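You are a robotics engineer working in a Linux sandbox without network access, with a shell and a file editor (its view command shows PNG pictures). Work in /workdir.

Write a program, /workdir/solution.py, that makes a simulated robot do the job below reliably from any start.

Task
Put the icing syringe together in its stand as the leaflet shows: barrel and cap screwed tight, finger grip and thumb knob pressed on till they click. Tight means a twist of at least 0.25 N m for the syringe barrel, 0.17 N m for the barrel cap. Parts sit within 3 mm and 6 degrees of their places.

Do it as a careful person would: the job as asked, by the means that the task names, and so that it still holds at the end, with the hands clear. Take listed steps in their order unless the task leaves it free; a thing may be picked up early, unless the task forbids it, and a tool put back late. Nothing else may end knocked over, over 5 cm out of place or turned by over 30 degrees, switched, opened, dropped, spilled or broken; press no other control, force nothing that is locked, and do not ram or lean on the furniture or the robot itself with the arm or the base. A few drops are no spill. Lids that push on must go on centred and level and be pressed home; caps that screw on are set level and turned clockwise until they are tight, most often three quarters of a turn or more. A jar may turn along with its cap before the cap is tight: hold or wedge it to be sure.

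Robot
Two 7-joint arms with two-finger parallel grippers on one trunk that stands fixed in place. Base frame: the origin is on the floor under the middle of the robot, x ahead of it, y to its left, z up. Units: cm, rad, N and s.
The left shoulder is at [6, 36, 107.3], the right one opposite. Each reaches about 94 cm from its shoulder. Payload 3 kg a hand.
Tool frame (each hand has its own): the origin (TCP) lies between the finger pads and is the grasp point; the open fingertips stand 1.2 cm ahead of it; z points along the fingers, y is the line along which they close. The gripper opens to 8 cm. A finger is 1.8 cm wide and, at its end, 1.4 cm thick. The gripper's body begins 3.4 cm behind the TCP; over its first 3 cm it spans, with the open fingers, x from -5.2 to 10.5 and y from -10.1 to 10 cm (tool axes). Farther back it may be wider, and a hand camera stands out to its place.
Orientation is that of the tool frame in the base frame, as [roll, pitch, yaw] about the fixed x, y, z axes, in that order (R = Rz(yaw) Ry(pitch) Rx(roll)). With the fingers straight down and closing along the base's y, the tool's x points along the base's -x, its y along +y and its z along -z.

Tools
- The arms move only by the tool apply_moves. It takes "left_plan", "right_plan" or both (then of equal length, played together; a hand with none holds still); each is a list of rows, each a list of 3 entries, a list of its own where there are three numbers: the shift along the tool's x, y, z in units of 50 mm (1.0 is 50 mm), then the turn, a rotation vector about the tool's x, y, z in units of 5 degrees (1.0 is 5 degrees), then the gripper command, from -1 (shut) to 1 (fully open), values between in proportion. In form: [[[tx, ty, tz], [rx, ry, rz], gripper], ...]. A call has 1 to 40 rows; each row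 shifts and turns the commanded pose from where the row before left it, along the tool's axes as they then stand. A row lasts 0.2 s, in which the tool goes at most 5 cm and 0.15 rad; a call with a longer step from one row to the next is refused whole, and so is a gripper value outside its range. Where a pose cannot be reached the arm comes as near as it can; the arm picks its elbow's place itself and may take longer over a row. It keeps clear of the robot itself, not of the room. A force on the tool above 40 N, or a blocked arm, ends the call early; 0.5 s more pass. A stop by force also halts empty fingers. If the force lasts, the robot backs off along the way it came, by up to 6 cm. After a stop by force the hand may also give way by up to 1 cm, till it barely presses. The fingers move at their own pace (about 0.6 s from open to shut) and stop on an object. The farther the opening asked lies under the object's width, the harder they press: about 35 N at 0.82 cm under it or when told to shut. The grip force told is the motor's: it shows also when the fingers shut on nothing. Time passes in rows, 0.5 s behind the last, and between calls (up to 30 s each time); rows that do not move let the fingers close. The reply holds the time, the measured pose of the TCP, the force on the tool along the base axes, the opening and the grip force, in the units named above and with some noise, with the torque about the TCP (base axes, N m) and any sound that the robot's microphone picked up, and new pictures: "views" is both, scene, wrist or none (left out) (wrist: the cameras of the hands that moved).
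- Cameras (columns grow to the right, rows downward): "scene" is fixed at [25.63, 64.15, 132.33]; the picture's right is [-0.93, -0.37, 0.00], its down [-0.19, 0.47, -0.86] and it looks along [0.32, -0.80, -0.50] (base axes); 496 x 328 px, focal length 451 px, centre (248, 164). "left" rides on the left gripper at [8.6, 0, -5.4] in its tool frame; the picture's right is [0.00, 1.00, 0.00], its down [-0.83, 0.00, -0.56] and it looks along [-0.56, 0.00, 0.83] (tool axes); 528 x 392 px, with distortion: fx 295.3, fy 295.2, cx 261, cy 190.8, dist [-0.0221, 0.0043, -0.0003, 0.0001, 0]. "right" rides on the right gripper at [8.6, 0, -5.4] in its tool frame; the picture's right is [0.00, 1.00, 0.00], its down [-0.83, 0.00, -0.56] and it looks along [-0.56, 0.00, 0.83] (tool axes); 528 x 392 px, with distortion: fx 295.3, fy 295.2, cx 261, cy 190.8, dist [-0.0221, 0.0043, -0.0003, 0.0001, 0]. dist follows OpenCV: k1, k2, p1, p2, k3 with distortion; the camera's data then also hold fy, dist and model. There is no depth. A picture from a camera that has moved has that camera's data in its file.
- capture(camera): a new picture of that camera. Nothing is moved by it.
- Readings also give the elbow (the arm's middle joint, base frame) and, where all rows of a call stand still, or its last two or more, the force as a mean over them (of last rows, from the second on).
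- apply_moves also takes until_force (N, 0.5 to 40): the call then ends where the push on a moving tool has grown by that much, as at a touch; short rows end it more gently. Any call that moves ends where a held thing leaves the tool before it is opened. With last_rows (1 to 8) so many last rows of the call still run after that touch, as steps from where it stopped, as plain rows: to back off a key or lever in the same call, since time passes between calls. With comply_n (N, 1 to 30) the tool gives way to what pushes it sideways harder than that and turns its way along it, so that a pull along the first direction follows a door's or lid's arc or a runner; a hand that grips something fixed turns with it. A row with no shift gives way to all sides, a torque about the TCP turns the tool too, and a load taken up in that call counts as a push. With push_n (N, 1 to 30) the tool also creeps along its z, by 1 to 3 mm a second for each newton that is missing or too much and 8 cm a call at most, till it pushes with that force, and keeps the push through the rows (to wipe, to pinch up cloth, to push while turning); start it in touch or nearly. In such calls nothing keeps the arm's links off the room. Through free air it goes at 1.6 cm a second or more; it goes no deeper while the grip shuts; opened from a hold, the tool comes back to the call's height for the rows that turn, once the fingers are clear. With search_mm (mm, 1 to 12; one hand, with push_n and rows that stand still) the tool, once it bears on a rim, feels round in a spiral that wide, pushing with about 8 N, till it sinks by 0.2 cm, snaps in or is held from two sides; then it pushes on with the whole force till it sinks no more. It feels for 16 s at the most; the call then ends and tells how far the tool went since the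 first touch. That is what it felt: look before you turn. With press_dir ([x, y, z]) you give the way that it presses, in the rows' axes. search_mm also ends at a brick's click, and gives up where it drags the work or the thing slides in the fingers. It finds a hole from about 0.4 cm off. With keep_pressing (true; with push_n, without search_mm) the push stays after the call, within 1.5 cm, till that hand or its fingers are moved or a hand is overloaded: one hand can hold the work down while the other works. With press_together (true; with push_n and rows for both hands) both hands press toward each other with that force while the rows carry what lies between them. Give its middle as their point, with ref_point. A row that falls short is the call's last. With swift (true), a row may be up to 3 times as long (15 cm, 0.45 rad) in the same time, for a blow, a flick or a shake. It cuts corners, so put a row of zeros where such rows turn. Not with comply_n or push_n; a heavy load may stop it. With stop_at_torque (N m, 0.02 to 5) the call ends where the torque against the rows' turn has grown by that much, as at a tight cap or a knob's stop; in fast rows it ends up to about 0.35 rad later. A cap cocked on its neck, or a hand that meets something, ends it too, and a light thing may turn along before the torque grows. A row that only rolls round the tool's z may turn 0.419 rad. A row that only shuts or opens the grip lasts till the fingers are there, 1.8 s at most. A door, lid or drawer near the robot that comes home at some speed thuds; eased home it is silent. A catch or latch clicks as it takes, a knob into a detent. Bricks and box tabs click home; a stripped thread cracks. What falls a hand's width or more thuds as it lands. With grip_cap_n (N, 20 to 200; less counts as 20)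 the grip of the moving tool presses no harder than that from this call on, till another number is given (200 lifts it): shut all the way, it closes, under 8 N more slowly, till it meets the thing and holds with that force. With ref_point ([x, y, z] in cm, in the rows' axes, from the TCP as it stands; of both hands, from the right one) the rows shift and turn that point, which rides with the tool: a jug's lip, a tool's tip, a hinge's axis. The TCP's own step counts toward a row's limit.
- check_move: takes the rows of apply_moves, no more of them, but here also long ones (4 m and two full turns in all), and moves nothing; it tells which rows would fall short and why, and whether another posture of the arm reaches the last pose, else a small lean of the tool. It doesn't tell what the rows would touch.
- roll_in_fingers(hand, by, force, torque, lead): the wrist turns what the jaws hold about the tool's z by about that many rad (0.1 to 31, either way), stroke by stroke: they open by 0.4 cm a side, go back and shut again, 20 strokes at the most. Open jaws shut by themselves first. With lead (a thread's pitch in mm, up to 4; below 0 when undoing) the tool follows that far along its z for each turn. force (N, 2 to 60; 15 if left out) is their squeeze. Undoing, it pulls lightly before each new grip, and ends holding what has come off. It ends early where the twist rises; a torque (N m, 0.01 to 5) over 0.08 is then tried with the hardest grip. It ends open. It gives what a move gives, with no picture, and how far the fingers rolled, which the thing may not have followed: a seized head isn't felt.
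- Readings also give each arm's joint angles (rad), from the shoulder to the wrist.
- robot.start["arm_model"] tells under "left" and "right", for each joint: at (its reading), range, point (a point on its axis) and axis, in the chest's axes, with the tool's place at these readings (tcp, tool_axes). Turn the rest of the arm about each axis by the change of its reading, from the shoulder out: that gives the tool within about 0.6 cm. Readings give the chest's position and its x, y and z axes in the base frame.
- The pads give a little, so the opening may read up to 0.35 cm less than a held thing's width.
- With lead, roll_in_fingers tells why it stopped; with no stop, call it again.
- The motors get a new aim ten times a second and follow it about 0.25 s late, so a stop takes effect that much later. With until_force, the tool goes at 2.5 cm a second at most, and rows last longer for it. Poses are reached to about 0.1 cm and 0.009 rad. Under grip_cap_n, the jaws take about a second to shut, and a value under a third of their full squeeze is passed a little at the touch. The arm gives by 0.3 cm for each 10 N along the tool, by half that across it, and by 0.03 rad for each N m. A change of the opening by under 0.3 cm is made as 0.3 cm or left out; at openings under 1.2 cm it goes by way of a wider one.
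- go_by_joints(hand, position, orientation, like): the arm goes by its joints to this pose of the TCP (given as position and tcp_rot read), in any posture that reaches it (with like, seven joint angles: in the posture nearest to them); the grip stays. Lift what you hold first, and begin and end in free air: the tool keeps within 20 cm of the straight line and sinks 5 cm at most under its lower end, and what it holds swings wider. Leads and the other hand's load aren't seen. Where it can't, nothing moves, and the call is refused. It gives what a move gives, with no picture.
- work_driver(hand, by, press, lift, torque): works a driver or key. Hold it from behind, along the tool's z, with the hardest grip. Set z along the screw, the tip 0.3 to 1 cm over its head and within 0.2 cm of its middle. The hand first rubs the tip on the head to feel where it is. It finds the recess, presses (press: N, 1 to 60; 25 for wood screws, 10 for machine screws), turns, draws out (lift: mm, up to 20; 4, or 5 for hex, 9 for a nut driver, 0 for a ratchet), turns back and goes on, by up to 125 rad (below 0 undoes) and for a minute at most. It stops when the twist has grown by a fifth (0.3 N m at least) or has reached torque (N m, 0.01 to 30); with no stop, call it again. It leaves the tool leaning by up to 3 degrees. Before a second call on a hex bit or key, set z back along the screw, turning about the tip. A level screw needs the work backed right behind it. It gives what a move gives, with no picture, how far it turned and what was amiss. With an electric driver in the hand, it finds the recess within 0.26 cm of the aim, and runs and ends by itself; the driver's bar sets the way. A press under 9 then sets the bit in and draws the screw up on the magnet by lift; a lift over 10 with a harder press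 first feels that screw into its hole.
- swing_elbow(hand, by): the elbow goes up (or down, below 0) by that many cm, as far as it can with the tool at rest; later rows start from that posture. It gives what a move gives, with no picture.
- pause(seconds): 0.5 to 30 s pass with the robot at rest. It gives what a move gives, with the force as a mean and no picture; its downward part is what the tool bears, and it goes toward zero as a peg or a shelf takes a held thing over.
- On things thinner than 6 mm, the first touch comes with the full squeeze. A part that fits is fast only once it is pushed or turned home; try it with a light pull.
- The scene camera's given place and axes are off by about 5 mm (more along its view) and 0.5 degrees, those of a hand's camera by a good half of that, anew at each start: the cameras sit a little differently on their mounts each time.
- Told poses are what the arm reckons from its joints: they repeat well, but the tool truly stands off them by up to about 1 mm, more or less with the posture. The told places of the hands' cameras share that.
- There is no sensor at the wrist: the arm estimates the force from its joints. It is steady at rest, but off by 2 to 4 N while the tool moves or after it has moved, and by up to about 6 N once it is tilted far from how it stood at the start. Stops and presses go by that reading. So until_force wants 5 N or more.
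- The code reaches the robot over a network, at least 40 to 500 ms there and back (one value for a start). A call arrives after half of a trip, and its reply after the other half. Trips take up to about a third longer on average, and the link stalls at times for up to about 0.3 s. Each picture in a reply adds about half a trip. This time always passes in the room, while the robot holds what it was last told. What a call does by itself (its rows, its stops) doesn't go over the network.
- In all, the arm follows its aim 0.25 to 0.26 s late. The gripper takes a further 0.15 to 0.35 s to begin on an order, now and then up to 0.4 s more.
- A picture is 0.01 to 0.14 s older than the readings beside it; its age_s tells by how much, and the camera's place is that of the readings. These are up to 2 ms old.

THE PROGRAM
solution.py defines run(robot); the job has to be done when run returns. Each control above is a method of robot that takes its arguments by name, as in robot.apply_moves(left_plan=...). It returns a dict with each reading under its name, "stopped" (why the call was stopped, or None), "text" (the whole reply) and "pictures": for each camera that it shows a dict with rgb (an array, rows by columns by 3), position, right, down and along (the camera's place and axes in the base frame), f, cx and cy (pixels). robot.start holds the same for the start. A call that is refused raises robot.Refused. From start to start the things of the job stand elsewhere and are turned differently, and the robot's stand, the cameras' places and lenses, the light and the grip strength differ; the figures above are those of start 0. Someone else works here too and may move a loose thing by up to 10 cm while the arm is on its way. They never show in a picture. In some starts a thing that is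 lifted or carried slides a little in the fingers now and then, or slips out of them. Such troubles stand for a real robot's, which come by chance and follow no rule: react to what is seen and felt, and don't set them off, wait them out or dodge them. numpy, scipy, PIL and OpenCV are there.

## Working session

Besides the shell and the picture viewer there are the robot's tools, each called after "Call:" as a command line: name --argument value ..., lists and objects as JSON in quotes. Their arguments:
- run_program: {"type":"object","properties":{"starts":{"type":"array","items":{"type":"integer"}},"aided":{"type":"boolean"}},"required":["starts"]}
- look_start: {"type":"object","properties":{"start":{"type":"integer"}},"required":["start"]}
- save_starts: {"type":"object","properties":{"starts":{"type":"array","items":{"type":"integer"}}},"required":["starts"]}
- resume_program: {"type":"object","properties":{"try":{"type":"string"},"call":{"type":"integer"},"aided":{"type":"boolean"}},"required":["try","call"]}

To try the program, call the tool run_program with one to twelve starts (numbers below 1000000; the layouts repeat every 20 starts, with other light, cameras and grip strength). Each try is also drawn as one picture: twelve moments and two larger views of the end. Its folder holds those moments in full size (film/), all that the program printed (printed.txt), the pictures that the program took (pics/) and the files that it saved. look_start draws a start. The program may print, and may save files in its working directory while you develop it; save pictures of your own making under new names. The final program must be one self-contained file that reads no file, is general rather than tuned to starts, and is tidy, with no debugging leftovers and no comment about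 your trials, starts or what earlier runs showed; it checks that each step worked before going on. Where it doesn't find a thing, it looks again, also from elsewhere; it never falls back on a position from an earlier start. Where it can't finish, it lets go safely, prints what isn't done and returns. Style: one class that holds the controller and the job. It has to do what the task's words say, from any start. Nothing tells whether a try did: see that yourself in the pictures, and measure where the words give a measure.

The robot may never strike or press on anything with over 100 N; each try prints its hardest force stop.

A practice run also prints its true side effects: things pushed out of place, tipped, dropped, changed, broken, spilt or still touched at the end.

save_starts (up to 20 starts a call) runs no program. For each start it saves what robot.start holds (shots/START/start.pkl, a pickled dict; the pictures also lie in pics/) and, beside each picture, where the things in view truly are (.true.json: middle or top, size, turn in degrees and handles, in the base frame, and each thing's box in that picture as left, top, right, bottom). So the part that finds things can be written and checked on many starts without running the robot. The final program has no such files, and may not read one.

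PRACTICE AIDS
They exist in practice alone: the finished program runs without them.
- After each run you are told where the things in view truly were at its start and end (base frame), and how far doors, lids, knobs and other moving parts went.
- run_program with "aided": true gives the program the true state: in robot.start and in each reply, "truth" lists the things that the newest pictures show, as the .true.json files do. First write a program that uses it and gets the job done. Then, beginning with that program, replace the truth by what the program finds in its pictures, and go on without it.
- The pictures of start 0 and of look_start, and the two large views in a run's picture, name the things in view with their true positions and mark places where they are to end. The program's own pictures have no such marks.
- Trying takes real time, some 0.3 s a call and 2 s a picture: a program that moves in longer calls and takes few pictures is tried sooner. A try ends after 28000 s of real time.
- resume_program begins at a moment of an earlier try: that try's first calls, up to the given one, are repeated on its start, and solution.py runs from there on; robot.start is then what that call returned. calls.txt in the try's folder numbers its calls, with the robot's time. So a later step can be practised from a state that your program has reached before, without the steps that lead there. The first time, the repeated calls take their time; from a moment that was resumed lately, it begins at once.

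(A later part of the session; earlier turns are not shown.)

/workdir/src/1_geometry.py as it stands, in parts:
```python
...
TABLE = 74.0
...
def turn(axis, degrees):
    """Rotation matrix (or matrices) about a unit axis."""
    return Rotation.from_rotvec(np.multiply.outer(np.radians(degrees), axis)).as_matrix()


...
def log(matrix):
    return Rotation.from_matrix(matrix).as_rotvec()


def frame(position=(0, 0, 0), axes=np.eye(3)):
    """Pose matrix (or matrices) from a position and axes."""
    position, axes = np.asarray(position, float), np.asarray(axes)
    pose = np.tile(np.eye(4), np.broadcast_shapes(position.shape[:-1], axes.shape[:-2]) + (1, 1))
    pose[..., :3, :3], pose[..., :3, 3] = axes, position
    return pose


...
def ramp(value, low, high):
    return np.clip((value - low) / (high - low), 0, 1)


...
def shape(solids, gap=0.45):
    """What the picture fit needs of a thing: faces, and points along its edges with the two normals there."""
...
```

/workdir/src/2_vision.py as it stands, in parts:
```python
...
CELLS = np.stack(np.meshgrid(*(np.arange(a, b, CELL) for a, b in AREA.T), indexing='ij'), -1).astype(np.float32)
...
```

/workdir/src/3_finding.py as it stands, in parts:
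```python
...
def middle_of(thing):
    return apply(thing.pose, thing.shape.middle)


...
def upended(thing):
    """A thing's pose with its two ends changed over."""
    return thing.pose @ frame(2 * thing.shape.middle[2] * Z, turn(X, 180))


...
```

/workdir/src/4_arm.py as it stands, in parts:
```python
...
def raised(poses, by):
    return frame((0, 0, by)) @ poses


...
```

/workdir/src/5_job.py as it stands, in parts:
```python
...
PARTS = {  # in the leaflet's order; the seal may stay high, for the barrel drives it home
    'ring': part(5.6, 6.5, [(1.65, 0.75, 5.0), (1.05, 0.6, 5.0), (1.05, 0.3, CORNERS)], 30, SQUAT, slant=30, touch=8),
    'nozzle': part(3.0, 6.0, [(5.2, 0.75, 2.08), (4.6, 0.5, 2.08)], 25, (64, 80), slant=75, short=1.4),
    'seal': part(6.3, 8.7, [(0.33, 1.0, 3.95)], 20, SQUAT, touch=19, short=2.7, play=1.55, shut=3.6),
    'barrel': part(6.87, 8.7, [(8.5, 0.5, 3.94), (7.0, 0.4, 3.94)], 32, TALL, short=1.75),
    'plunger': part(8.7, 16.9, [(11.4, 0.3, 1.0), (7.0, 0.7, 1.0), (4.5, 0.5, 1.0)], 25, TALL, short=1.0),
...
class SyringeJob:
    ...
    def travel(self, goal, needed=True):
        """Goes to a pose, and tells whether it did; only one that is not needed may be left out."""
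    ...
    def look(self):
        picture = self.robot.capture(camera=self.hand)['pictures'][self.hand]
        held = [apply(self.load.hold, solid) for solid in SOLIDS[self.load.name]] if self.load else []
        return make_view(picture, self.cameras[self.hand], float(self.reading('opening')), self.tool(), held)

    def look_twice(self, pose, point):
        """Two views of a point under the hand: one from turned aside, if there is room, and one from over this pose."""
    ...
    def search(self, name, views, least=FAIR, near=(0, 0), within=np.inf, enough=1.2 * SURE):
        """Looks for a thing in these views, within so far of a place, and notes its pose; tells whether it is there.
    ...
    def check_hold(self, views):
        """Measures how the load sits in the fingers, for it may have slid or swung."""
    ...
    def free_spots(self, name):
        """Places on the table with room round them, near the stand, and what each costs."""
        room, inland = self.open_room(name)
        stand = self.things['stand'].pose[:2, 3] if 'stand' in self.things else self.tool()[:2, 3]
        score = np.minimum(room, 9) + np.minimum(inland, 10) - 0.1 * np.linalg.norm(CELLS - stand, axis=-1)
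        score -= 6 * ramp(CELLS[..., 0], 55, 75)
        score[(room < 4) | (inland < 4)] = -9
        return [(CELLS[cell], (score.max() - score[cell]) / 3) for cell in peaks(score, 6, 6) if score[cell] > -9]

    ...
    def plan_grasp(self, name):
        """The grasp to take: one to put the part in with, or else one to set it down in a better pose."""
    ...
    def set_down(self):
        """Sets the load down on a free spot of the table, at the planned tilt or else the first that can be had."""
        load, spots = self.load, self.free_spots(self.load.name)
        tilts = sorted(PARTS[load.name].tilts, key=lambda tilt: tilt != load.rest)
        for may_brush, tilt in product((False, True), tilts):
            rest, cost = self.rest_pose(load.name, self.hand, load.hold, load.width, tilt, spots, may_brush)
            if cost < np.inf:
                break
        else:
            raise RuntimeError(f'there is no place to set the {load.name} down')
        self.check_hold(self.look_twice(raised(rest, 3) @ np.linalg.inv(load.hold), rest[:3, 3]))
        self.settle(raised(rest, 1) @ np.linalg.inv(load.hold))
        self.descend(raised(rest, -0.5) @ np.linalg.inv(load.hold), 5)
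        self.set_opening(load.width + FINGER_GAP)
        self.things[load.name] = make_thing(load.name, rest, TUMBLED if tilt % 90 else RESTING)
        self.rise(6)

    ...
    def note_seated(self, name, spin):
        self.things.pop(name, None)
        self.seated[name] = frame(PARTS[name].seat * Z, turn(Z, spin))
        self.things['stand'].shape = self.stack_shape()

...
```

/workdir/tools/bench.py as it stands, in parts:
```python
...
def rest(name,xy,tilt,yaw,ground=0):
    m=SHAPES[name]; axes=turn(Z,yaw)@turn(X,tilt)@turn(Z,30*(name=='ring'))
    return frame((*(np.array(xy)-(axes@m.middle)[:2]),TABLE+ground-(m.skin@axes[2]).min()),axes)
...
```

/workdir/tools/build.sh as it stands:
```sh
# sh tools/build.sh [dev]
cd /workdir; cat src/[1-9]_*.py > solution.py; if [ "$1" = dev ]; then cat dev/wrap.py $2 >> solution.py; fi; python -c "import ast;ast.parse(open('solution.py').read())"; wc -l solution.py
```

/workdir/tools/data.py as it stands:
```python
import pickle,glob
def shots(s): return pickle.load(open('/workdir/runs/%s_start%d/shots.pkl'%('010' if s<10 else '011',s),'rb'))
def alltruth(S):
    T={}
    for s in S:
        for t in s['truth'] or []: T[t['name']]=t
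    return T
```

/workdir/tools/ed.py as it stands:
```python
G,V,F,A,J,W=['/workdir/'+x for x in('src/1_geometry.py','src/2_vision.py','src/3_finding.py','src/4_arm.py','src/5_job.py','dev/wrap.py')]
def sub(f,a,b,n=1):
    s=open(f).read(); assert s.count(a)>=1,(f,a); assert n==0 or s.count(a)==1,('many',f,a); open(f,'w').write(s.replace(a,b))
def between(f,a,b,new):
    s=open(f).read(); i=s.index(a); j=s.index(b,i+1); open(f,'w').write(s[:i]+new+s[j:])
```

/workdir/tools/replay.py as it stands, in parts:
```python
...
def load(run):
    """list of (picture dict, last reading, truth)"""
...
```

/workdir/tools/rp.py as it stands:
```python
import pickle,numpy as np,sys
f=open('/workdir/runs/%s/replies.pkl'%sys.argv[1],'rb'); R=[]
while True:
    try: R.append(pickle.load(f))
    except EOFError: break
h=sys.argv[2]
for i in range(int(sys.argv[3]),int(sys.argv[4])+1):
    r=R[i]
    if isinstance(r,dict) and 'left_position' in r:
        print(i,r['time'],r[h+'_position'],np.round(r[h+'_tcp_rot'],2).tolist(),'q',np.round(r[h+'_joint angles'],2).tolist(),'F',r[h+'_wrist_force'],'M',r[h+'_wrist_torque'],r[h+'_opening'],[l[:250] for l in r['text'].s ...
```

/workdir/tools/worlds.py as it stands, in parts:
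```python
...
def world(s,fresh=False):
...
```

```bash
cd /workdir; ls /tmp/world*.pkl | head -30; cat > tools/knobflip.py <<'E'
import sys; sys.argv=sys.argv[:1]+sys.argv[1:]
exec(open('/workdir/tools/worlds.py').read().split("if __name__")[0])
for s in map(int,sys.argv[1:]):
    job=world(s); t0=time.time()
    for n in list(PARTS)[:-1]:
        job.things.pop(n,None); job.note_seated(n,0)
    k=job.things['knob']; k.pose=upended(k)
    g=job.plan_grasp('knob')
    o='%d up: '%s+('none' if not g else '%s slant %.0f cost %.1f rest %s'%(g.hand,g.slant,g.cost,g.rest))
    m=middle_of(k)
    for yaw in (0,90,200):
        ax=turn(Z,yaw)@turn(X,90); k.pose=frame((m[0],m[1],TABLE+1.4),ax)@frame(-k.shape.middle)
        g=job.plan_grasp('knob'); o+=' | side: '+('none' if not g else '%s slant %.0f rest %s'%(g.hand[0],g.slant,g.rest))
    print(o,'%.0fs'%(time.time()-t0),flush=True)
E
timeout 500 python tools/knobflip.py 0 1 2 3 4 5
```

```text
/tmp/world0.pkl
/tmp/world1.pkl
/tmp/world10.pkl
/tmp/world11.pkl
/tmp/world12.pkl
/tmp/world13.pkl
/tmp/world14.pkl
/tmp/world15.pkl
/tmp/world16.pkl
/tmp/world17.pkl
/tmp/world18.pkl
/tmp/world19.pkl
/tmp/world2.pkl
/tmp/world3.pkl
/tmp/world4.pkl
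/tmp/world5.pkl
/tmp/world6.pkl
/tmp/world7.pkl
/tmp/world8.pkl
/tmp/world9.pkl
0 up: right slant 170 cost 0.1 rest 103 | side: r slant 60 rest 15 | side: r slant 45 rest 15 | side: r slant 45 rest 15 8s
1 up: right slant 166 cost 3.1 rest 103 | side: r slant 60 rest 15 | side: l slant 135 rest 90 | side: r slant 89 rest 45 6s
2 up: right slant 170 cost 0.0 rest 103 | side: l slant 45 rest 15 | side: l slant 60 rest 15 | side: l slant 60 rest 15 10s
3 up: right slant 172 cost 1.2 rest 103 | side: r slant 42 rest 15 | side: r slant 120 rest 90 | side: r slant 95 rest 90 6s
4 up: left slant 165 cost 0.4 rest 103 | side: r slant 60 rest 15 | side: r slant 45 rest 15 | side: l slant 60 rest 15 11s
5 up: right slant 170 cost 0.1 rest 103 | side: r slant 60 rest 15 | side: r slant 45 rest 15 | side: r slant 45 rest 15 9s
```

```bash
cd /workdir; tail -n 3 runs/038_start221/calls.txt; cat runs/038_start221/printed.txt; ls runs/038_start221 runs/038_start221/pics | head -30; grep -n -i "thud\|left the tool" runs/038_start221/calls.txt | head
```

```text
590 1037.8 s apply_moves
591 1038.0 s check_move
592 1041.1 s apply_moves
Not done: knob; the knob did not go in.
runs/038_start221:
calls.txt
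film
film.png
pics
printed.txt
solution.py

runs/038_start221/pics:
000_left.json
000_left.png
000_right.json
000_right.png
000_scene.json
000_scene.png
006_left.json
006_left.png
009_left.json
009_left.png
012_left.json
012_left.png
016_left.json
016_left.png
022_right.json
022_right.png
025_right.json
025_right.png
029_right.json
029_right.png
032_right.json
```

```bash
cd /workdir; sh tools/build.sh; cp solution.py old/solution_042_clean.py; sh tools/build.sh dev
```

```text
1786 solution.py
1861 solution.py
```

Call:
run_program --starts '[221]' --aided true

```text
start 221: the program ran to its end; ended at 1280 s after 879 calls; force stops 0; side effects: sy knob on the floor; picture: runs/042_start221/film.png
truly, at the start (base frame, cm): syringe stand middle [53.3, -1.4, 77.2], turned -93.0 degrees; nozzle ring middle [41.0, 12.5, 75.1], turned -93.0 degrees; star nozzle middle [43.3, 22.9, 76.8], turned -137.0 degrees; silicone seal middle [54.9, 18.8, 78.4], turned -90.0 degrees; syringe plunger middle [60.0, -28.6, 80.7], turned 160.0 degrees; syringe barrel middle [48.9, -21.2, 76.0], turned 50.0 degrees; barrel cap middle [41.7, 0.5, 75.4], turned 58.0 degrees; finger grip middle [40.0, -8.4, 75.3], turned 86.0 degrees; thumb knob middle [63.4, -18.6, 74.9], turned -132.0 degrees; syringe leaflet middle [69.2, 6.6, 88.3], turned -91.0 degrees; nozzle holder middle [54.9, 15.2, 76.2], turned -90.0 degrees; roller cage middle [49.5, 38.4, 74.9], turned -72.0 degrees; light switch rocker middle [78.5, -20.0, 124.3], turned to 7.0 degrees (shut -7.0, open 7.0); turntable leaflet middle [71.8, 52.5, 88.3], turned -90.0 degrees
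truly, at the end (base frame, cm): syringe stand middle [53.3, -1.3, 77.2], turned -101.0 degrees; nozzle ring middle [53.3, -1.3, 80.7], turned -99.0 degrees; star nozzle middle [53.3, -1.4, 79.8], turned -165.0 degrees; syringe plunger middle [53.3, -1.3, 89.4], turned 164.0 degrees; syringe barrel middle [53.3, -1.3, 85.9], turned 84.0 degrees; barrel cap middle [53.3, -1.3, 91.1], turned -129.0 degrees; finger grip middle [53.3, -1.3, 92.7], turned 90.0 degrees; thumb knob middle [14.7, -23.3, 0.9], turned -43.0 degrees; centre knob middle [40.5, 70.5, 74.7], turned -90.0 degrees; bronze bush middle [42.0, 47.5, 74.9], turned -90.0 degrees; turntable foot middle [51.5, 60.0, 77.1], turned -90.0 degrees; roller cage middle [49.5, 38.4, 74.9], turned -72.0 degrees; small platter middle [50.0, 81.5, 74.9], turned -90.0 degrees; turntable leaflet middle [71.8, 52.5, 88.3], turned -90.0 degrees
truly, parts that move: light switch rocker turns from -7 (shut) to 7 (open) degrees: 7 at the start, 7 to 7 on the way, 7 at the end
Not done: knob; the knob is not to be seen.
```

```bash
cd /workdir; awk '/mount knob/{f=1} f' runs/042_start221/log.txt | grep -v "picture" | cut -c1-220 | head -70
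```

```text
> mount knob t689 cpu65 #434 right
 > pick knob t689 cpu65 #434 right
  plan right kind 0 slant 15 op 4.0 cost 1.8 rest 0 (0.1s)
  track True knob at [63.23, -18.6, 74.91] tilt 0.0 yaw -3.3 m 0.60 sh 1.00 | true [63.4, -18.6, 74.9] t0 y-132 (0.1s)
  #443 t709 {'until_force': 7} [63.28, -18.69, 75.45] F [0.5, 3.2, -0.6] op 4.16 0.1  
  #444 t710 {'grip_cap_n': 200} [63.28, -18.7, 75.45] F [0.5, 3.2, -0.7] op 2.71 28.9  
 > set_down t712 cpu65 #445 right
  #450 t722 {} [45.05, -14.16, 84.44] F [0.7, 3.1, 1.0] op 0.0 14.3 stopped in row 17 (right hand): the held thing left the tool; the commanded pose is now the measured one ['heard: thud']
  !! send RuntimeError('the knob slipped out of the fingers')
> draw_back t722 cpu66 #450 right
 #451 t723 {} [45.1, -14.16, 84.43] F [1.3, 3.6, 0.7] op 1.19 0.1  ['heard: thud']
> mount knob t726 cpu66 #452 right
 > find knob t726 cpu66 #452 right
  search False knob (0.9s)
  search False knob (1.0s)
  search False knob (2.5s)
  !! find RuntimeError('the knob is not to be seen')
> draw_back t762 cpu71 #487 left
> mount knob t767 cpu71 #488 left
 > find knob t767 cpu71 #488 left
  search False knob (2.2s)
  search False knob (2.2s)
  search False knob (3.0s)
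  !! find RuntimeError('the knob is not to be seen')
> draw_back t811 cpu79 #523 right
> mount knob t817 cpu79 #524 right
 > find knob t817 cpu79 #524 right
  search False knob (1.0s)
  search False knob (1.0s)
  search False knob (2.2s)
  !! find RuntimeError('the knob is not to be seen')
> draw_back t856 cpu84 #559 left
> mount knob t861 cpu84 #560 left
 > find knob t861 cpu84 #560 left
  search False knob (1.7s)
  search False knob (1.5s)
  search False knob (2.7s)
  !! find RuntimeError('the knob is not to be seen')
> draw_back t904 cpu91 #595 right
> mount knob t909 cpu91 #596 right
 > find knob t909 cpu91 #596 right
  search False knob (0.9s)
  search False knob (1.1s)
  search False knob (2.2s)
  !! find RuntimeError('the knob is not to be seen')
> draw_back t948 cpu96 #631 left
> mount knob t953 cpu96 #632 left
 > find knob t953 cpu96 #632 left
  search False knob (2.0s)
  search False knob (2.0s)
  search False knob (2.8s)
  !! find RuntimeError('the knob is not to be seen')
> draw_back t995 cpu104 #667 right
> mount knob t1000 cpu104 #668 right
 > find knob t1000 cpu104 #668 right
  search False knob (0.9s)
  search False knob (0.9s)
  search True knob at [53.16, -1.4, 95.29] tilt 11.7 yaw 69.3 m 0.37 sh 1.00 | true [14.7, -23.3, 0.9] t180 y-43 (2.0s)
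 is_home False [-0.06, -0.06, -0.81] knob at [53.16, -1.4, 95.29] tilt 11.7 yaw 69.3 m 0.37 sh 1.00 | true [14.7, -23.3, 0.9] t180 y-43
 > pick knob t1038 cpu109 #700 left
  plan left kind 0 slant 0 op 4.0 cost 1.2 rest None (0.2s)
  search False knob at [53.09, -1.2, 95.4] tilt 15.3 yaw 68.2 m 0.29 sh 1.00 | true [14.7, -23.3, 0.9] t180 y-43 (1.6s)
  > find knob t1048 cpu110 #706 left
   search False knob (2.1s)
   search False knob (2.0s)
   search False knob (3.1s)
   !! find RuntimeError('the knob is not to be seen')
> draw_back t1094 cpu119 #741 right
> mount knob t1101 cpu119 #742 right
 > find knob t1101 cpu119 #742 right
```

```bash
cd /workdir; cat > tools/slips.py <<'E'
import glob,re,pickle,numpy as np
for f in sorted(glob.glob('runs/0[2-9]*/log.txt')):
    L=open(f).read().split('\n')
    for i,l in enumerate(L):
        if 'left the tool' in l:
            drop=any('DROP' in x for x in L[max(0,i-2):i])
            m=re.search(r'#(\d+) t\d+ (\{.*?\}) (\[.*?\]).*row (\d+)',l); name=re.search(r"the (\w+) slipped",L[i+1])
            if not name or drop: continue
            name=name[1]; p=np.array(eval(m[3])); end=None
            for x in L[i+1:i+60]:
                k=re.search(r'search True %s at .*true (\[.*?\]) t(\d+)'%name,x)
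                if k: end=np.array(eval(k[1])); t=k[2]; break
            ctx=[x.strip().split()[1] for x in L[:i] if x.strip().startswith('>')][-1]
            print(f.split('/')[1],name,ctx,'call',m[1],'row',m[4],m[2],p,'->',None if end is None else (end.tolist(),t,round(float(np.linalg.norm((end-p)[:2])),1)))
E
python tools/slips.py; python tools/rp.py 042_start221 right 444 451
```

```text
021_start6 barrel insert call 169 row 4 {} [42.42  4.89 94.19] -> ([44.2, 13.2, 76.0], '90', 8.5)
021_start6 barrel set_down call 248 row 8 {} [ 54.23 -22.16  88.07] -> ([54.7, -20.6, 76.0], '90', 1.6)
022_start0 seal pick call 135 row 1 {'grip_cap_n': 20} [65.5  20.85 79.64] -> ([65.5, 20.9, 78.4], '0', 0.0)
022_start6 nozzle insert call 91 row 5 {} [44.95 23.25 90.21] -> ([47.9, 25.4, 75.7], '63', 3.7)
022_start6 seal insert call 155 row 2 {} [52.4  -4.06 84.66] -> ([52.4, -4.1, 82.6], '1', 0.0)
022_start6 plunger insert call 311 row 8 {} [ 44.48 -22.8  105.05] -> None
023_start109 seal pick call 231 row 2 {} [52.73 21.6  81.12] -> ([52.8, 21.6, 78.4], '0', 0.1)
023_start6 plunger pick call 281 row 3 {} [ 41.99 -28.52  88.74] -> ([42.0, -28.7, 80.7], '0', 0.2)
025_start114 barrel insert call 167 row 5 {} [46.88  2.25 88.57] -> ([44.6, -3.2, 79.0], '0', 5.9)
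025_start35 barrel pick call 230 row 3 {} [54.22 17.83 79.54] -> ([54.8, 14.2, 76.0], '90', 3.7)
026_start25 barrel find call 176 row 3 {} [ 58.13 -26.49  85.97] -> ([57.8, -26.3, 79.0], '0', 0.4)
026_start38 seal insert call 115 row 10 {} [59.03 -5.43 86.36] -> ([60.2, -0.5, 75.9], '155', 5.1)
026_start39 ring pick call 59 row 3 {} [41.17 -1.94 79.38] -> ([40.7, -3.3, 75.1], '0', 1.4)
028_start43 nozzle pick call 111 row 3 {} [57.65  2.84 83.01] -> ([57.4, 4.7, 75.7], '63', 1.9)
028_start43 nozzle inspect call 191 row 3 {} [48.28 19.1  80.08] -> ([50.2, 16.0, 75.7], '63', 3.6)
028_start43 nozzle pick call 211 row 3 {} [47.92 15.05 80.31] -> ([52.0, 15.0, 75.6], '63', 4.1)
030_start43 ring insert call 82 row 6 {} [42.31  3.74 85.22] -> ([42.7, 12.1, 75.1], '0', 8.4)
031_start49 nozzle insert call 192 row 4 {} [47.58  7.53 83.72] -> ([43.2, 14.7, 75.7], '63', 8.4)
031_start49 barrel set_down call 294 row 14 {} [44.96  5.39 88.46] -> ([29.5, 35.6, 2.0], '90', 33.9)
032_start50 nozzle pick call 88 row 3 {} [ 65.88 -10.15  83.  ] -> ([65.9, -10.2, 76.9], '0', 0.1)
032_start55 barrel inspect call 309 row 3 {} [59.95 18.08 79.61] -> ([56.6, 16.2, 76.0], '90', 3.8)
032_start55 cap pick call 471 row 3 {} [ 36.18 -22.92  80.26] -> ([37.7, -21.8, 75.4], '0', 1.9)
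033_start65 cap set_down call 306 row 13 {} [ 54.82 -20.05  80.36] -> ([54.8, -20.0, 75.4], '0', 0.1)
034_start66 barrel set_down call 161 row 13 {} [ 52.82 -18.41  89.91] -> ([61.3, -26.7, 76.0], '90', 11.9)
034_start66 barrel set_down call 188 row 7 {} [ 55.13 -18.9   85.49] -> ([54.1, -19.4, 79.0], '0', 1.1)
037_start73 seal insert call 119 row 13 {} [37.11  3.04 86.63] -> ([37.3, 3.1, 82.4], '33', 0.2)
037_start73 barrel set_down call 199 row 19 {} [44.83 -9.29 88.67] -> ([54.0, -7.5, 76.0], '90', 9.3)
039_start81 barrel set_down call 239 row 8 {} [ 50.83 -17.63  83.04] -> ([45.5, -17.3, 76.0], '90', 5.3)
039_start81 barrel pick call 284 row 3 {} [ 49.9  -16.01  85.88] -> ([49.5, -15.9, 79.0], '0', 0.4)
039_start84 ring pick call 173 row 3 {} [55.83 28.02 79.91] -> ([55.2, 28.7, 76.5], '90', 0.9)
039_start84 barrel set_down call 308 row 6 {} [54.7  36.37 85.06] -> ([53.5, 33.2, 79.0], '0', 3.4)
039_start84 grip insert call 856 row 8 {} [61.28  1.85 96.47] -> ([67.4, -0.9, 75.1], '127', 6.7)
040_start86 ring pick call 75 row 3 {} [39.16  2.23 79.38] -> ([39.3, 2.1, 75.1], '0', 0.2)
042_start221 knob set_down call 450 row 17 {} [ 45.05 -14.16  84.44] -> None
444 710.5 [63.28, -18.7, 75.45] [-3.14, -0.26, 1.66] q [0.19, 0.68, 0.09, 2.0, 0.46, 0.47, 1.32] F [0.5, 3.2, -0.7] M [-0.39, 0.05, -0.28] 2.71 
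445 711.9 [63.24, -18.7, 78.51] [-3.14, -0.26, 1.66] q [0.2, 0.61, 0.07, 2.02, 0.45, 0.52, 1.34] F [1.2, 2.6, -0.1] M [-0.17, 0.01, -0.29] 2.71 
447 717.9 [45.09, -13.88, 81.59] [-3.14, -0.26, -2.79] q [0.31, 0.32, 0.19, 2.38, -0.03, 0.71, 0.18] F [-0.2, 1.6, 3.6] M [-0.13, -0.15, -0.16] 2.71 
450 722.2 [45.05, -14.16, 84.44] [3.14, -0.26, 2.1] q [0.29, 0.18, 0.19, 2.54, 0.49, 0.49, 1.07] F [0.7, 3.1, 1.0] M [-0.38, -0.05, -0.14] 0.0 
451 723.4 [45.1, -14.16, 84.43] [3.14, -0.26, 2.1] q [0.29, 0.18, 0.19, 2.54, 0.49, 0.49, 1.07] F [1.3, 3.6, 0.7] M [-0.37, -0.1, -0.1] 1.19 
```

```bash
cd /workdir; python - <<'E'
exec(open('/workdir/tools/ed.py').read())
sub(J,"""        self.check_hold(self.look_twice(raised(rest, 3) @ np.linalg.inv(load.hold), rest[:3, 3]))
""","""        self.travel(raised(rest, 2.5) @ np.linalg.inv(load.hold))
        self.check_hold([self.look()])
""")
sub(J,'''        """Places on the table with room round them, near the stand, and what each costs."""''','''        """Places with room round them, far from the table's edge and near the stand, and what each costs."""''')
sub(J,"""        score -= 6 * ramp(CELLS[..., 0], 55, 75)
""","""        score += 2.5 * ramp(inland, 10, 18) - 6 * ramp(CELLS[..., 0], 55, 75)
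""")
E
awk 'length>120' src/*.py; timeout 560 python tools/worlds.py 0 1 2 3 4 5 6 7 8 9 10 11 12 13 14 15 16 17 18 19; sh tools/build.sh dev
```

```text
0 3s ring r0/0 1.3  nozz r0/0 0.1  seal l0/0 3.3  barr r1/60 1.6 R0  plun r0/0 0.5  cap r0/0 0.0  grip r0/0 0.1  knob r0/0 0.0  
1 3s ring r0/0 0.3  nozz r0/0 0.7  seal l0/0 3.3  barr r0/60 0.3 R0  plun r0/0 0.0  cap r0/0 0.1  grip r0/0 0.4  knob r0/0 3.6  
2 3s ring r0/0 0.5  nozz l0/55T 2.8  seal l0/0 3.3  barr l0/90 6.8 R0  plun r0/0 0.7  cap r0/0 0.1  grip r0/0 1.3  knob r0/0 0.0  
3 2s ring r0/0 0.8  nozz r0/0 0.1  seal l0/0 3.3  barr r1/60 0.9 R0  plun l0/0 0.8  cap r0/0 0.2  grip r0/0 0.8  knob r0/0 3.0  
4 4s ring l0/0 0.4  nozz r0/0 0.0  seal l0/0 3.3  barr l0/75 5.4 R8  plun r0/0 0.0  cap r0/0 0.4  grip r0/0 0.1  knob r0/0 0.0  
5 3s ring r0/0 0.5  nozz r0/30 0.6  seal r0/0 3.1  barr r0/75 4.7 R8  plun r0/0 0.0  cap r0/15 1.5 R0  grip r0/0 0.3  knob r0/0 0.0  
6 2s ring r0/0 0.2  nozz r0/0 0.8  seal l0/0 3.3  barr r0/90 0.4 R0  plun l0/0 1.2  cap l0/0 0.4  grip r0/0 0.7  knob r0/0 1.3  
7 3s ring r0/0 0.8  nozz r0/90T 5.4 R64  seal l0/0 3.4  barr l0/75 0.8 R0  plun r0/0 0.0  cap r0/0 0.1  grip r0/0 1.8  knob r0/0 0.4  
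8 3s ring r0/0 0.4  nozz l0/0 0.4  seal r0/0 3.1  barr l0/90 3.0 R0  plun l0/0 0.9  cap l0/0 0.6  grip r0/0 0.2  knob l0/0 1.2  
9 8s ring r0/0 0.2  nozzle FAIL AttributeError("'NoneType' object has no attribute 'hand'")  seal l0/0 1.5  barr l0/75 0.4 R0  plun l0/0 1.2  cap r0/0 1.5  grip r0/0 0.5  knob r0/0 0.0  
10 2s ring l0/0 0.8  nozz r0/0 0.7  seal l0/0 3.3  barr r1/90 0.1 R0  plun r0/0 0.0  cap r0/0 0.1  grip l0/0 3.6  knob r0/0 0.3  
11 3s ring r0/0 0.5  nozz l0/0 0.6  seal l0/0 3.3  barr r0/90 1.4 R0  plun r0/0 0.0  cap r0/0 0.0  grip r0/0 0.5  knob r0/0 0.0  
12 3s ring r0/0 0.8  nozz r0/0 0.1  seal l0/0 3.3  barr r0/90 0.8 R0  plun r0/0 0.0  cap r0/0 0.0  grip r0/0 1.5  knob r0/0 0.6  
13 3s ring r0/0 0.6  nozz r0/0 0.6  seal r0/0 3.2  barr r0/60 1.0 R0  plun r0/0 0.3  cap l0/0 1.1  grip r0/0 1.2  knob r0/0 0.1  
14 5s ring l0/0T 4.2  nozz r0/0 1.0  seal l0/0 3.3  barr l1/75 0.9 R0  plun r0/0 0.0  cap r0/0 0.1  grip r0/0 0.6  knob r0/0 0.0  
15 4s ring r0/0 3.3  nozz r0/0 0.5  seal r0/0 3.1  barrel FAIL AttributeError("'NoneType' object has no attribute 'hand'")  plun l0/0 1.1  cap l0/0 1.0  grip l0/0 3.6  knob r0/0 0.4  
16 2s ring l0/15 0.7  nozz r0/0 0.2  seal l0/0 3.3  barr l1/90 0.6 R0  plun r0/0 0.3  cap r0/0 0.0  grip l0/0 0.6  knob r0/0 0.0  
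17 2s ring l0/15 1.6  nozz r0/0 0.9  seal l0/0 3.3  barr r0/60 1.2 R0  plun r0/0 0.0  cap r0/0 0.0  grip r0/0 0.1  knob l0/0 0.4  
18 4s ring l0/0 0.8  nozz r0/0 0.0  seal r0/0 3.1  barr r1/75 1.4 R15  plun r0/0 0.1  cap r0/0 0.1  grip r0/0 0.2  knob r0/0 0.0  
19 3s ring l0/0 1.6  nozz r0/0 0.0  seal r0/0 3.3  barr r1/90 0.8 R0  plun l0/0 0.3  cap r0/0 0.0  grip r0/0 0.8  knob r0/0 0.5  
1862 solution.py
```

Call:
run_program --starts '[226,227,228,229,230,235,238,239]' --aided true

```text
start 226: the program ran to its end; ended at 647 s after 421 calls; force stops 0; side effects: none; picture: runs/043_start226/film.png
truly, at the start (base frame, cm): syringe stand middle [52.4, -4.1, 77.2], turned -87.0 degrees; nozzle ring middle [39.2, 2.2, 75.1], turned -164.0 degrees; star nozzle middle [44.0, 26.4, 76.8], turned 112.0 degrees; silicone seal middle [54.5, 17.1, 78.4], turned -90.0 degrees; syringe plunger middle [42.0, -28.5, 80.7], turned 122.0 degrees; syringe barrel middle [51.0, -20.5, 76.0], turned 127.0 degrees; barrel cap middle [39.5, -8.9, 75.4], turned -133.0 degrees; finger grip middle [42.3, 14.4, 75.3], turned 36.0 degrees; thumb knob middle [68.1, -24.4, 74.9], turned 171.0 degrees; syringe leaflet middle [69.9, 7.3, 88.3], turned -84.0 degrees; nozzle holder middle [54.5, 13.5, 76.2], turned -90.0 degrees; roller cage middle [49.5, 38.4, 74.9], turned -72.0 degrees; turntable leaflet middle [71.8, 52.5, 88.3], turned -90.0 degrees
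truly, at the end (base frame, cm): syringe stand middle [52.4, -4.0, 77.2], turned -90.0 degrees; nozzle ring middle [52.3, -4.0, 80.7], turned -150.0 degrees; star nozzle middle [52.3, -4.1, 79.8], turned 95.0 degrees; silicone seal middle [52.3, -4.1, 80.6], turned -122.0 degrees; syringe plunger middle [52.3, -4.0, 89.4], turned 101.0 degrees; syringe barrel middle [52.3, -4.0, 85.9], turned -96.0 degrees; barrel cap middle [52.3, -4.0, 91.1], turned 27.0 degrees; finger grip middle [52.3, -4.0, 92.7], turned 91.0 degrees; thumb knob middle [52.3, -4.0, 96.1], turned 177.0 degrees; centre knob middle [40.5, 70.5, 74.7], turned -90.0 degrees; bronze bush middle [42.0, 47.5, 74.9], turned -90.0 degrees; turntable foot middle [51.5, 60.0, 77.1], turned -90.0 degrees; roller cage middle [49.5, 38.4, 74.9], turned -72.0 degrees; small platter middle [50.0, 81.5, 74.9], turned -90.0 degrees; turntable leaflet middle [71.8, 52.5, 88.3], turned -90.0 degrees

start 227: the program ran to its end; ended at 774 s after 432 calls; force stops 0; side effects: none; picture: runs/043_start227/film.png
truly, at the start (base frame, cm): syringe stand middle [50.0, 6.9, 77.2], turned -91.0 degrees; nozzle ring middle [39.4, 18.3, 75.1], turned 147.0 degrees; star nozzle middle [54.4, 15.6, 75.7], turned 115.0 degrees; silicone seal middle [52.1, 29.3, 78.4], turned -97.0 degrees; syringe plunger middle [37.4, 7.5, 80.7], turned -101.0 degrees; syringe barrel middle [38.8, -14.0, 76.0], turned 26.0 degrees; barrel cap middle [37.6, -2.5, 75.4], turned -50.0 degrees; finger grip middle [39.3, 31.0, 75.3], turned -31.0 degrees; thumb knob middle [53.5, -17.3, 74.9], turned 30.0 degrees; nozzle holder middle [51.7, 25.7, 76.2], turned -97.0 degrees; syringe leaflet middle [65.7, 5.6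, 88.3], turned -91.0 degrees; roller cage middle [44.5, 48.4, 74.9], turned -72.0 degrees; turntable leaflet middle [66.8, 62.5, 88.3], turned -90.0 degrees; bronze bush middle [37.0, 57.5, 74.9], turned -90.0 degrees
truly, at the end (base frame, cm): syringe stand middle [50.2, 7.0, 77.2], turned -90.0 degrees; nozzle ring middle [50.2, 7.0, 80.7], turned 149.0 degrees; star nozzle middle [50.2, 6.9, 79.8], turned 35.0 degrees; silicone seal middle [50.2, 7.0, 80.6], turned -118.0 degrees; syringe plunger middle [50.1, 7.0, 89.4], turned -112.0 degrees; syringe barrel middle [50.2, 7.0, 85.9], turned 120.0 degrees; barrel cap middle [50.2, 7.0, 91.1], turned -172.0 degrees; finger grip middle [50.2, 7.0, 92.7], turned 90.0 degrees; thumb knob middle [50.1, 7.0, 96.1], turned 31.0 degrees; bronze bush middle [37.0, 57.5, 74.9], turned -90.0 degrees; roller cage middle [44.5, 48.4, 74.9], turned -72.0 degrees; turntable foot middle [46.5, 70.0, 77.1], turned -90.0 degrees; centre knob middle [35.5, 80.5, 74.7], turned -90.0 degrees; turntable leaflet middle [66.8, 62.5, 88.3], turned -90.0 degrees

start 228: the program ran to its end; ended at 716 s after 420 calls; force stops 0; side effects: none; picture: runs/043_start228/film.png
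truly, at the start (base frame, cm): syringe stand middle [49.1, -7.8, 77.2], turned 146.0 degrees; nozzle ring middle [41.9, 14.2, 75.1], turned 39.0 degrees; star nozzle middle [54.8, 25.1, 76.8], turned 141.0 degrees; silicone seal middle [52.6, 12.4, 78.4], turned -81.0 degrees; syringe plunger middle [35.8, -22.3, 80.7], turned -4.0 degrees; syringe barrel middle [51.7, -22.7, 76.0], turned 66.0 degrees; barrel cap middle [34.8, -14.9, 75.4], turned -13.0 degrees; finger grip middle [36.3, -0.8, 75.3], turned -75.0 degrees; thumb knob middle [41.9, -27.3, 74.9], turned -121.0 degrees; nozzle holder middle [53.2, 8.9, 76.2], turned -81.0 degrees; syringe leaflet middle [67.3, -3.8, 88.3], turned -90.0 degrees
truly, at the end (base frame, cm): syringe stand middle [49.2, -7.8, 77.2], turned 151.0 degrees; nozzle ring middle [49.2, -7.8, 80.7], turned 30.0 degrees; star nozzle middle [49.2, -7.8, 79.8], turned 129.0 degrees; silicone seal middle [49.1, -7.8, 80.6], turned -82.0 degrees; syringe plunger middle [49.1, -7.8, 89.4], turned -9.0 degrees; syringe barrel middle [49.2, -7.8, 85.9], turned 91.0 degrees; barrel cap middle [49.2, -7.8, 91.1], turned 158.0 degrees; finger grip middle [49.2, -7.8, 92.7], turned 91.0 degrees; thumb knob middle [49.1, -7.8, 96.1], turned -115.0 degrees; bronze bush middle [37.0, 47.5, 74.9], turned -90.0 degrees; centre knob middle [35.5, 70.5, 74.7], turned -90.0 degrees; turntable foot middle [46.5, 60.0, 77.1], turned -90.0 degrees; roller cage middle [44.5, 38.4, 74.9], turned -72.0 degrees; turntable leaflet middle [66.8, 52.5, 88.3], turned -90.0 degrees; small platter middle [45.0, 81.5, 74.9], turned -90.0 degrees

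start 229: the program ran to its end; ended at 704 s after 468 calls; force stops 1, the hardest at 52 N; side effects: none; picture: runs/043_start229/film.png
truly, at the start (base frame, cm): syringe stand middle [56.6, -1.1, 77.2], turned -86.0 degrees; nozzle ring middle [41.8, 11.7, 75.1], turned 126.0 degrees; star nozzle middle [70.7, 22.8, 76.8], turned 171.0 degrees; silicone seal middle [52.7, 21.6, 78.4], turned -86.0 degrees; syringe plunger middle [39.2, -26.8, 80.7], turned -50.0 degrees; syringe barrel middle [44.7, -0.8, 76.0], turned 112.0 degrees; barrel cap middle [58.6, -12.6, 75.4], turned -157.0 degrees; finger grip middle [47.0, -20.3, 75.3], turned -14.0 degrees; thumb knob middle [47.2, -9.8, 74.9], turned -176.0 degrees; nozzle holder middle [53.0, 18.0, 76.2], turned -86.0 degrees; syringe leaflet middle [71.9, -3.0, 88.3], turned -90.0 degrees; roller cage middle [49.5, 38.4, 74.9], turned -72.0 degrees
truly, at the end (base frame, cm): syringe stand middle [56.7, -1.1, 77.2], turned -87.0 degrees; nozzle ring middle [56.6, -1.1, 80.7], turned 153.0 degrees; silicone seal middle [56.6, -1.1, 80.6], turned 168.0 degrees; syringe plunger middle [56.6, -1.1, 89.4], turned -38.0 degrees; syringe barrel middle [56.6, -1.1, 85.9], turned 12.0 degrees; barrel cap middle [56.6, -1.1, 91.1], turned 176.0 degrees; finger grip middle [56.6, -1.1, 92.7], turned 91.0 degrees; thumb knob middle [56.6, -1.1, 96.1], turned 176.0 degrees; centre knob middle [40.5, 70.5, 74.7], turned -90.0 degrees; bronze bush middle [42.0, 47.5, 74.9], turned -90.0 degrees; turntable foot middle [51.5, 60.0, 77.1], turned -90.0 degrees; roller cage middle [49.5, 38.4, 74.9], turned -72.0 degrees; small platter middle [50.0, 81.5, 74.9], turned -90.0 degrees

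start 230: the program ran to its end; ended at 726 s after 458 calls; force stops 0; side effects: none; picture: runs/043_start230/film.png
truly, at the start (base frame, cm): syringe stand middle [59.7, 2.3, 77.2], turned -88.0 degrees; nozzle ring middle [48.1, -5.3, 75.1], turned -53.0 degrees; star nozzle middle [65.8, -10.2, 76.8], turned -86.0 degrees; silicone seal middle [58.8, 27.1, 78.4], turned -87.0 degrees; syringe plunger middle [56.4, -10.4, 80.7], turned 36.0 degrees; syringe barrel middle [59.8, -22.0, 76.0], turned -100.0 degrees; barrel cap middle [45.5, 5.0, 75.4], turned 165.0 degrees; finger grip middle [49.9, 27.7, 75.3], turned -112.0 degrees; thumb knob middle [48.6, 13.2, 74.9], turned 132.0 degrees; nozzle holder middle [59.0, 23.5, 76.2], turned -87.0 degrees; syringe leaflet middle [76.9, 2.0, 88.3], turned -90.0 degrees; roller cage middle [54.5, 43.4, 74.9], turned -72.0 degrees; turntable leaflet middle [76.9, 57.5, 88.3], turned -90.0 degrees
truly, at the end (base frame, cm): syringe stand middle [59.6, 2.3, 77.2], turned -93.0 degrees; nozzle ring middle [59.6, 2.3, 80.7], turned -35.0 degrees; star nozzle middle [59.6, 2.4, 79.8], turned -114.0 degrees; silicone seal middle [59.7, 2.3, 80.6], turned -94.0 degrees; syringe plunger middle [59.6, 2.3, 89.4], turned 31.0 degrees; syringe barrel middle [59.6, 2.3, 85.9], turned 116.0 degrees; barrel cap middle [59.6, 2.3, 91.1], turned 173.0 degrees; finger grip middle [59.6, 2.3, 92.7], turned -93.0 degrees; thumb knob middle [59.6, 2.3, 96.1], turned 126.0 degrees; roller cage middle [54.5, 43.4, 74.9], turned -72.0 degrees

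start 235: the program ran to its end; ended at 930 s after 488 calls; force stops 0; side effects: none; picture: runs/043_start235/film.png
truly, at the start (base frame, cm): syringe stand middle [49.0, -8.0, 77.2], turned -90.0 degrees; nozzle ring middle [53.6, -18.7, 75.1], turned 175.0 degrees; star nozzle middle [37.8, 18.7, 76.8], turned -64.0 degrees; silicone seal middle [47.0, 11.9, 78.4], turned -87.0 degrees; syringe plunger middle [43.8, -26.0, 80.7], turned -1.0 degrees; syringe barrel middle [54.4, 9.0, 76.0], turned 94.0 degrees; barrel cap middle [36.0, -23.0, 75.4], turned -101.0 degrees; finger grip middle [35.4, -12.5, 75.3], turned 87.0 degrees; thumb knob middle [36.5, 8.1, 74.9], turned -52.0 degrees; syringe leaflet middle [66.9, -8.0, 88.3], turned -90.0 degrees; nozzle holder middle [47.1, 8.3, 76.2], turned -87.0 degrees; turntable leaflet middle [66.8, 47.5, 88.3], turned -90.0 degrees; roller cage middle [44.5, 33.4, 74.9], turned -72.0 degrees
truly, at the end (base frame, cm): syringe stand middle [48.8, -8.5, 77.2], turned -93.0 degrees; nozzle ring middle [48.8, -8.5, 80.7], turned -154.0 degrees; star nozzle middle [48.8, -8.5, 79.8], turned 113.0 degrees; syringe plunger middle [48.8, -8.5, 89.4], turned -14.0 degrees; syringe barrel middle [48.8, -8.5, 85.9], turned -3.0 degrees; barrel cap middle [48.8, -8.5, 91.1], turned -133.0 degrees; finger grip middle [48.8, -8.5, 92.7], turned 86.0 degrees; thumb knob middle [48.8, -8.5, 96.1], turned -59.0 degrees; centre knob middle [35.5, 65.5, 74.7], turned -90.0 degrees; turntable foot middle [46.5, 55.0, 77.1], turned -90.0 degrees; bronze bush middle [37.0, 42.5, 74.9], turned -90.0 degrees; small platter middle [45.0, 76.5, 74.9], turned -90.0 degrees; turntable leaflet middle [66.8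, 47.5, 88.3], turned -90.0 degrees; roller cage middle [44.5, 33.4, 74.9], turned -72.0 degrees

start 238: the program ran to its end; ended at 672 s after 460 calls; force stops 0; side effects: none; picture: runs/043_start238/film.png
truly, at the start (base frame, cm): syringe stand middle [58.9, -7.9, 77.2], turned 79.0 degrees; nozzle ring middle [49.7, 18.5, 75.1], turned 173.0 degrees; star nozzle middle [59.4, -19.3, 76.8], turned 140.0 degrees; silicone seal middle [60.7, 11.7, 78.4], turned -81.0 degrees; syringe plunger middle [52.5, 11.1, 80.7], turned -50.0 degrees; syringe barrel middle [61.1, -26.3, 76.0], turned 4.0 degrees; barrel cap middle [46.3, -12.9, 75.4], turned -162.0 degrees; finger grip middle [45.3, 4.5, 75.3], turned -81.0 degrees; thumb knob middle [50.7, -22.1, 74.9], turned 107.0 degrees; nozzle holder middle [61.2, 8.2, 76.2], turned -81.0 degrees; roller cage middle [54.5, 33.4, 74.9], turned -72.0 degrees; syringe leaflet middle [75.8, -8.3, 88.3], turned -90.0 degrees; turntable leaflet middle [76.8, 47.5, 88.3], turned -90.0 degrees
truly, at the end (base frame, cm): syringe stand middle [58.9, -7.3, 77.2], turned 76.0 degrees; nozzle ring middle [58.9, -7.4, 80.7], turned -164.0 degrees; star nozzle middle [58.9, -7.4, 79.8], turned -146.0 degrees; syringe plunger middle [58.8, -7.4, 89.4], turned -51.0 degrees; syringe barrel middle [58.9, -7.4, 85.9], turned 74.0 degrees; barrel cap middle [58.9, -7.4, 91.1], turned 145.0 degrees; finger grip middle [58.9, -7.4, 92.7], turned -103.0 degrees; thumb knob middle [58.8, -7.4, 96.1], turned 102.0 degrees; centre knob middle [45.5, 65.5, 74.7], turned -90.0 degrees; bronze bush middle [47.0, 42.5, 74.9], turned -90.0 degrees; turntable foot middle [56.5, 55.0, 77.1], turned -90.0 degrees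; small platter middle [55.0, 76.5, 74.9], turned -90.0 degrees

start 239: the program ran to its end; ended at 678 s after 419 calls; force stops 0; side effects: none; picture: runs/043_start239/film.png
truly, at the start (base frame, cm): syringe stand middle [50.1, -13.9, 77.2], turned 2.0 degrees; nozzle ring middle [41.2, -1.9, 75.1], turned 113.0 degrees; star nozzle middle [54.1, -0.7, 76.8], turned 119.0 degrees; silicone seal middle [56.9, 15.0, 78.4], turned -101.0 degrees; syringe plunger middle [39.9, -8.7, 80.7], turned -173.0 degrees; syringe barrel middle [52.4, -24.9, 76.0], turned -18.0 degrees; barrel cap middle [58.7, -32.2, 75.4], turned -94.0 degrees; finger grip middle [46.2, 12.6, 75.3], turned 137.0 degrees; thumb knob middle [49.9, -33.9, 74.9], turned 128.0 degrees; syringe leaflet middle [71.4, -7.5, 88.3], turned -90.0 degrees; nozzle holder middle [56.2, 11.5, 76.2], turned -101.0 degrees; roller cage middle [49.5, 33.4, 74.9], turned -72.0 degrees
truly, at the end (base frame, cm): syringe stand middle [50.2, -13.8, 77.2], turned 5.0 degrees; nozzle ring middle [50.2, -13.8, 80.7], turned 124.0 degrees; star nozzle middle [50.1, -13.7, 79.8], turned 43.0 degrees; silicone seal middle [50.1, -13.7, 80.6], turned 167.0 degrees; syringe plunger middle [50.1, -13.8, 89.4], turned 178.0 degrees; syringe barrel middle [50.2, -13.8, 85.9], turned -72.0 degrees; barrel cap middle [50.2, -13.8, 91.1], turned 128.0 degrees; finger grip middle [50.2, -13.8, 92.7], turned 64.0 degrees; thumb knob middle [50.1, -13.8, 96.1], turned 129.0 degrees; centre knob middle [40.5, 65.5, 74.7], turned -90.0 degrees; turntable foot middle [51.5, 55.0, 77.1], turned -90.0 degrees; bronze bush middle [42.0, 42.5, 74.9], turned -90.0 degrees; small platter middle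 [50.0, 76.5, 74.9], turned -90.0 degrees; roller cage middle [49.5, 33.4, 74.9], turned -72.0 degrees
```

```bash
cd /workdir; for d in runs/043_*; do echo "== $d: $(cat $d/printed.txt)"; grep -E "!!|passed its limit|left the tool|UNWOUND|CRASH|REFUSED|END" $d/log.txt | cut -c1-220; grep -A2 "> set_down" $d/log.txt | grep "hold change" | cut -c1-200; grep "twist" $d/log.txt | awk '{printf "%s ", $2}'; echo; echo "snaps: $(grep -c snap $d/log.txt)"; done
```

```text
== runs/043_start226: 
END t647 cpu56 pics 67
  hold change [0.0, 0.0, 0.0] [0.0, 0.0, -0.0] m0 0.50 max 0.50 barrel at [52.57, -19.04, 81.59] tilt 0.1 yaw 30.2 m 1.00 sh 0.00 | true [52.6, -19.1, 81.7] t0 y-67
0.01 0.03 0.03 0.0 0.1 0.62 0.24 0.5 0.01 0.0 0.02 0.27 0.18 0.33 0.49 
snaps: 2
== runs/043_start227: 
END t774 cpu60 pics 70
  hold change [0.0, 0.0, 0.0] [-0.0, 0.0, 0.0] m0 0.54 max 0.55 nozzle at [50.43, -6.95, 78.11] tilt 64.0 yaw -58.7 m 1.00 sh 0.00 | true [50.4, -7.0, 78.1] t63 y21
  hold change [0.0, 0.0, 0.0] [-0.0, 0.0, 0.0] m0 0.52 max 0.52 barrel at [48.04, -8.07, 81.57] tilt 0.1 yaw 110.1 m 1.00 sh 0.00 | true [48.1, -8.0, 81.5] t1 y-159
0.01 -0.1 0.03 0.01 0.1 0.38 0.48 0.02 0.03 0.05 0.26 0.21 0.33 0.32 
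snaps: 2
== runs/043_start228: 
END t716 cpu65 pics 67
  hold change [0.0, 0.0, 0.0] [-0.0, 0.0, 0.0] m0 0.56 max 0.56 barrel at [40.69, 11.03, 81.46] tilt 0.4 yaw -55.5 m 1.00 sh 0.00 | true [40.7, 11.1, 81.4] t0 y-145
0.0 0.03 0.04 0.02 0.0 0.66 0.26 0.31 0.02 -0.08 0.0 0.18 0.42 0.4 
snaps: 2
== runs/043_start229: 
  #160 t242 {} [43.44, 2.32, 79.53] F [-1.3, -1.1, -1.3] op 3.13 0.0 stopped in row 3 (left hand): the held thing left the tool; the commanded pose is now the measured one 
  !! send RuntimeError('the barrel slipped out of the fingers')
  #184 t284 {} [44.94, 5.86, 83.57] F [-1.4, 1.4, 5.8] op 3.66 31.4 stopped in row 2 (left hand): the force on the tool passed its limit at 52 N (the readings are from after the stop); the 
  !! move RuntimeError('the arm did not get where it was sent')
 #185 t286 {} [44.93, 5.87, 85.5] F [0.5, 1.2, -0.2] op 2.85 0.1 stopped in row 3 (left hand): the held thing left the tool; the commanded pose is now the measured one 
 !! send RuntimeError('the barrel slipped out of the fingers')
END t704 cpu82 pics 79
  hold change [0.0, 0.0, 0.0] [-0.0, -0.0, -0.0] m0 0.07 max 0.15 barrel at [45.08, 6.0, 81.51] tilt 0.3 yaw 129.9 m 1.00 sh 0.00 | true [44.3, 5.0, 79.2] t8 y-94
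0.05 0.02 0.11 -0.01 0.01 0.2 0.48 0.25 0.49 0.08 0.03 0.03 0.16 0.25 0.38 0.59 
snaps: 2
== runs/043_start230: 
  #58 t102 {} [48.16, -5.27, 79.28] F [1.2, -0.4, -0.5] op 4.36 0.1 stopped in row 3 (left hand): the held thing left the tool; the commanded pose is now the measured one 
  !! send RuntimeError('the ring slipped out of the fingers')
END t726 cpu53 pics 72
  hold change [0.0, 0.0, 0.0] [-0.0, 0.0, 0.0] m0 0.39 max 0.39 barrel at [50.05, -18.53, 81.49] tilt 0.1 yaw 30.2 m 1.00 sh 0.00 | true [50.0, -18.5, 81.6] t0 y-60
0.03 -0.03 -0.07 -0.29 0.02 0.38 0.24 0.22 0.47 0.01 0.06 0.03 0.12 0.2 0.53 0.25 
snaps: 2
== runs/043_start235: 
  !! cheapest RuntimeError('there is no room for the hand')
END t930 cpu85 pics 78
  hold change [0.0, 0.0, 0.0] [0.0, 0.0, 0.0] m0 0.44 max 0.44 barrel at [55.5, 18.01, 81.52] tilt 0.3 yaw 105.3 m 1.00 sh 0.00 | true [55.4, 18.1, 81.5] t1 y-149
  hold change [0.0, 0.0, 0.0] [-0.0, 0.0, 0.0] m0 0.64 max 0.67 grip at [47.95, -23.44, 77.89] tilt 0.4 yaw 60.0 m 1.00 sh 0.00 | true [47.9, -23.5, 77.9] t1 y60
0.04 0.02 0.08 0.06 0.01 0.19 0.41 0.36 0.03 0.02 0.02 0.21 0.23 0.23 0.56 0.45 
snaps: 2
== runs/043_start238: 
END t672 cpu58 pics 73
  hold change [-0.06, -0.01, -0.27] [0.1, -0.6, -0.3] m0 0.59 max 0.59 barrel at [59.96, -21.56, 82.02] tilt 14.6 yaw 150.1 m 1.00 sh 0.00 | true [60.0, -21.6, 81.9] t15 y-120
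0.09 0.02 0.02 0.04 0.02 -0.03 0.25 0.36 0.09 0.39 0.0 0.02 0.04 0.2 0.31 0.51 0.55 
snaps: 2
== runs/043_start239: 
END t678 cpu51 pics 71
  hold change [0.0, 0.0, 0.0] [-0.0, 0.0, 0.0] m0 0.53 max 0.53 barrel at [45.43, 0.04, 81.56] tilt 0.0 yaw 50.3 m 1.00 sh 0.00 | true [45.5, -0.1, 81.5] t1 y140
0.02 -0.01 0.02 0.08 0.01 0.45 0.68 0.0 0.02 0.05 0.21 0.63 0.49 
snaps: 2
```

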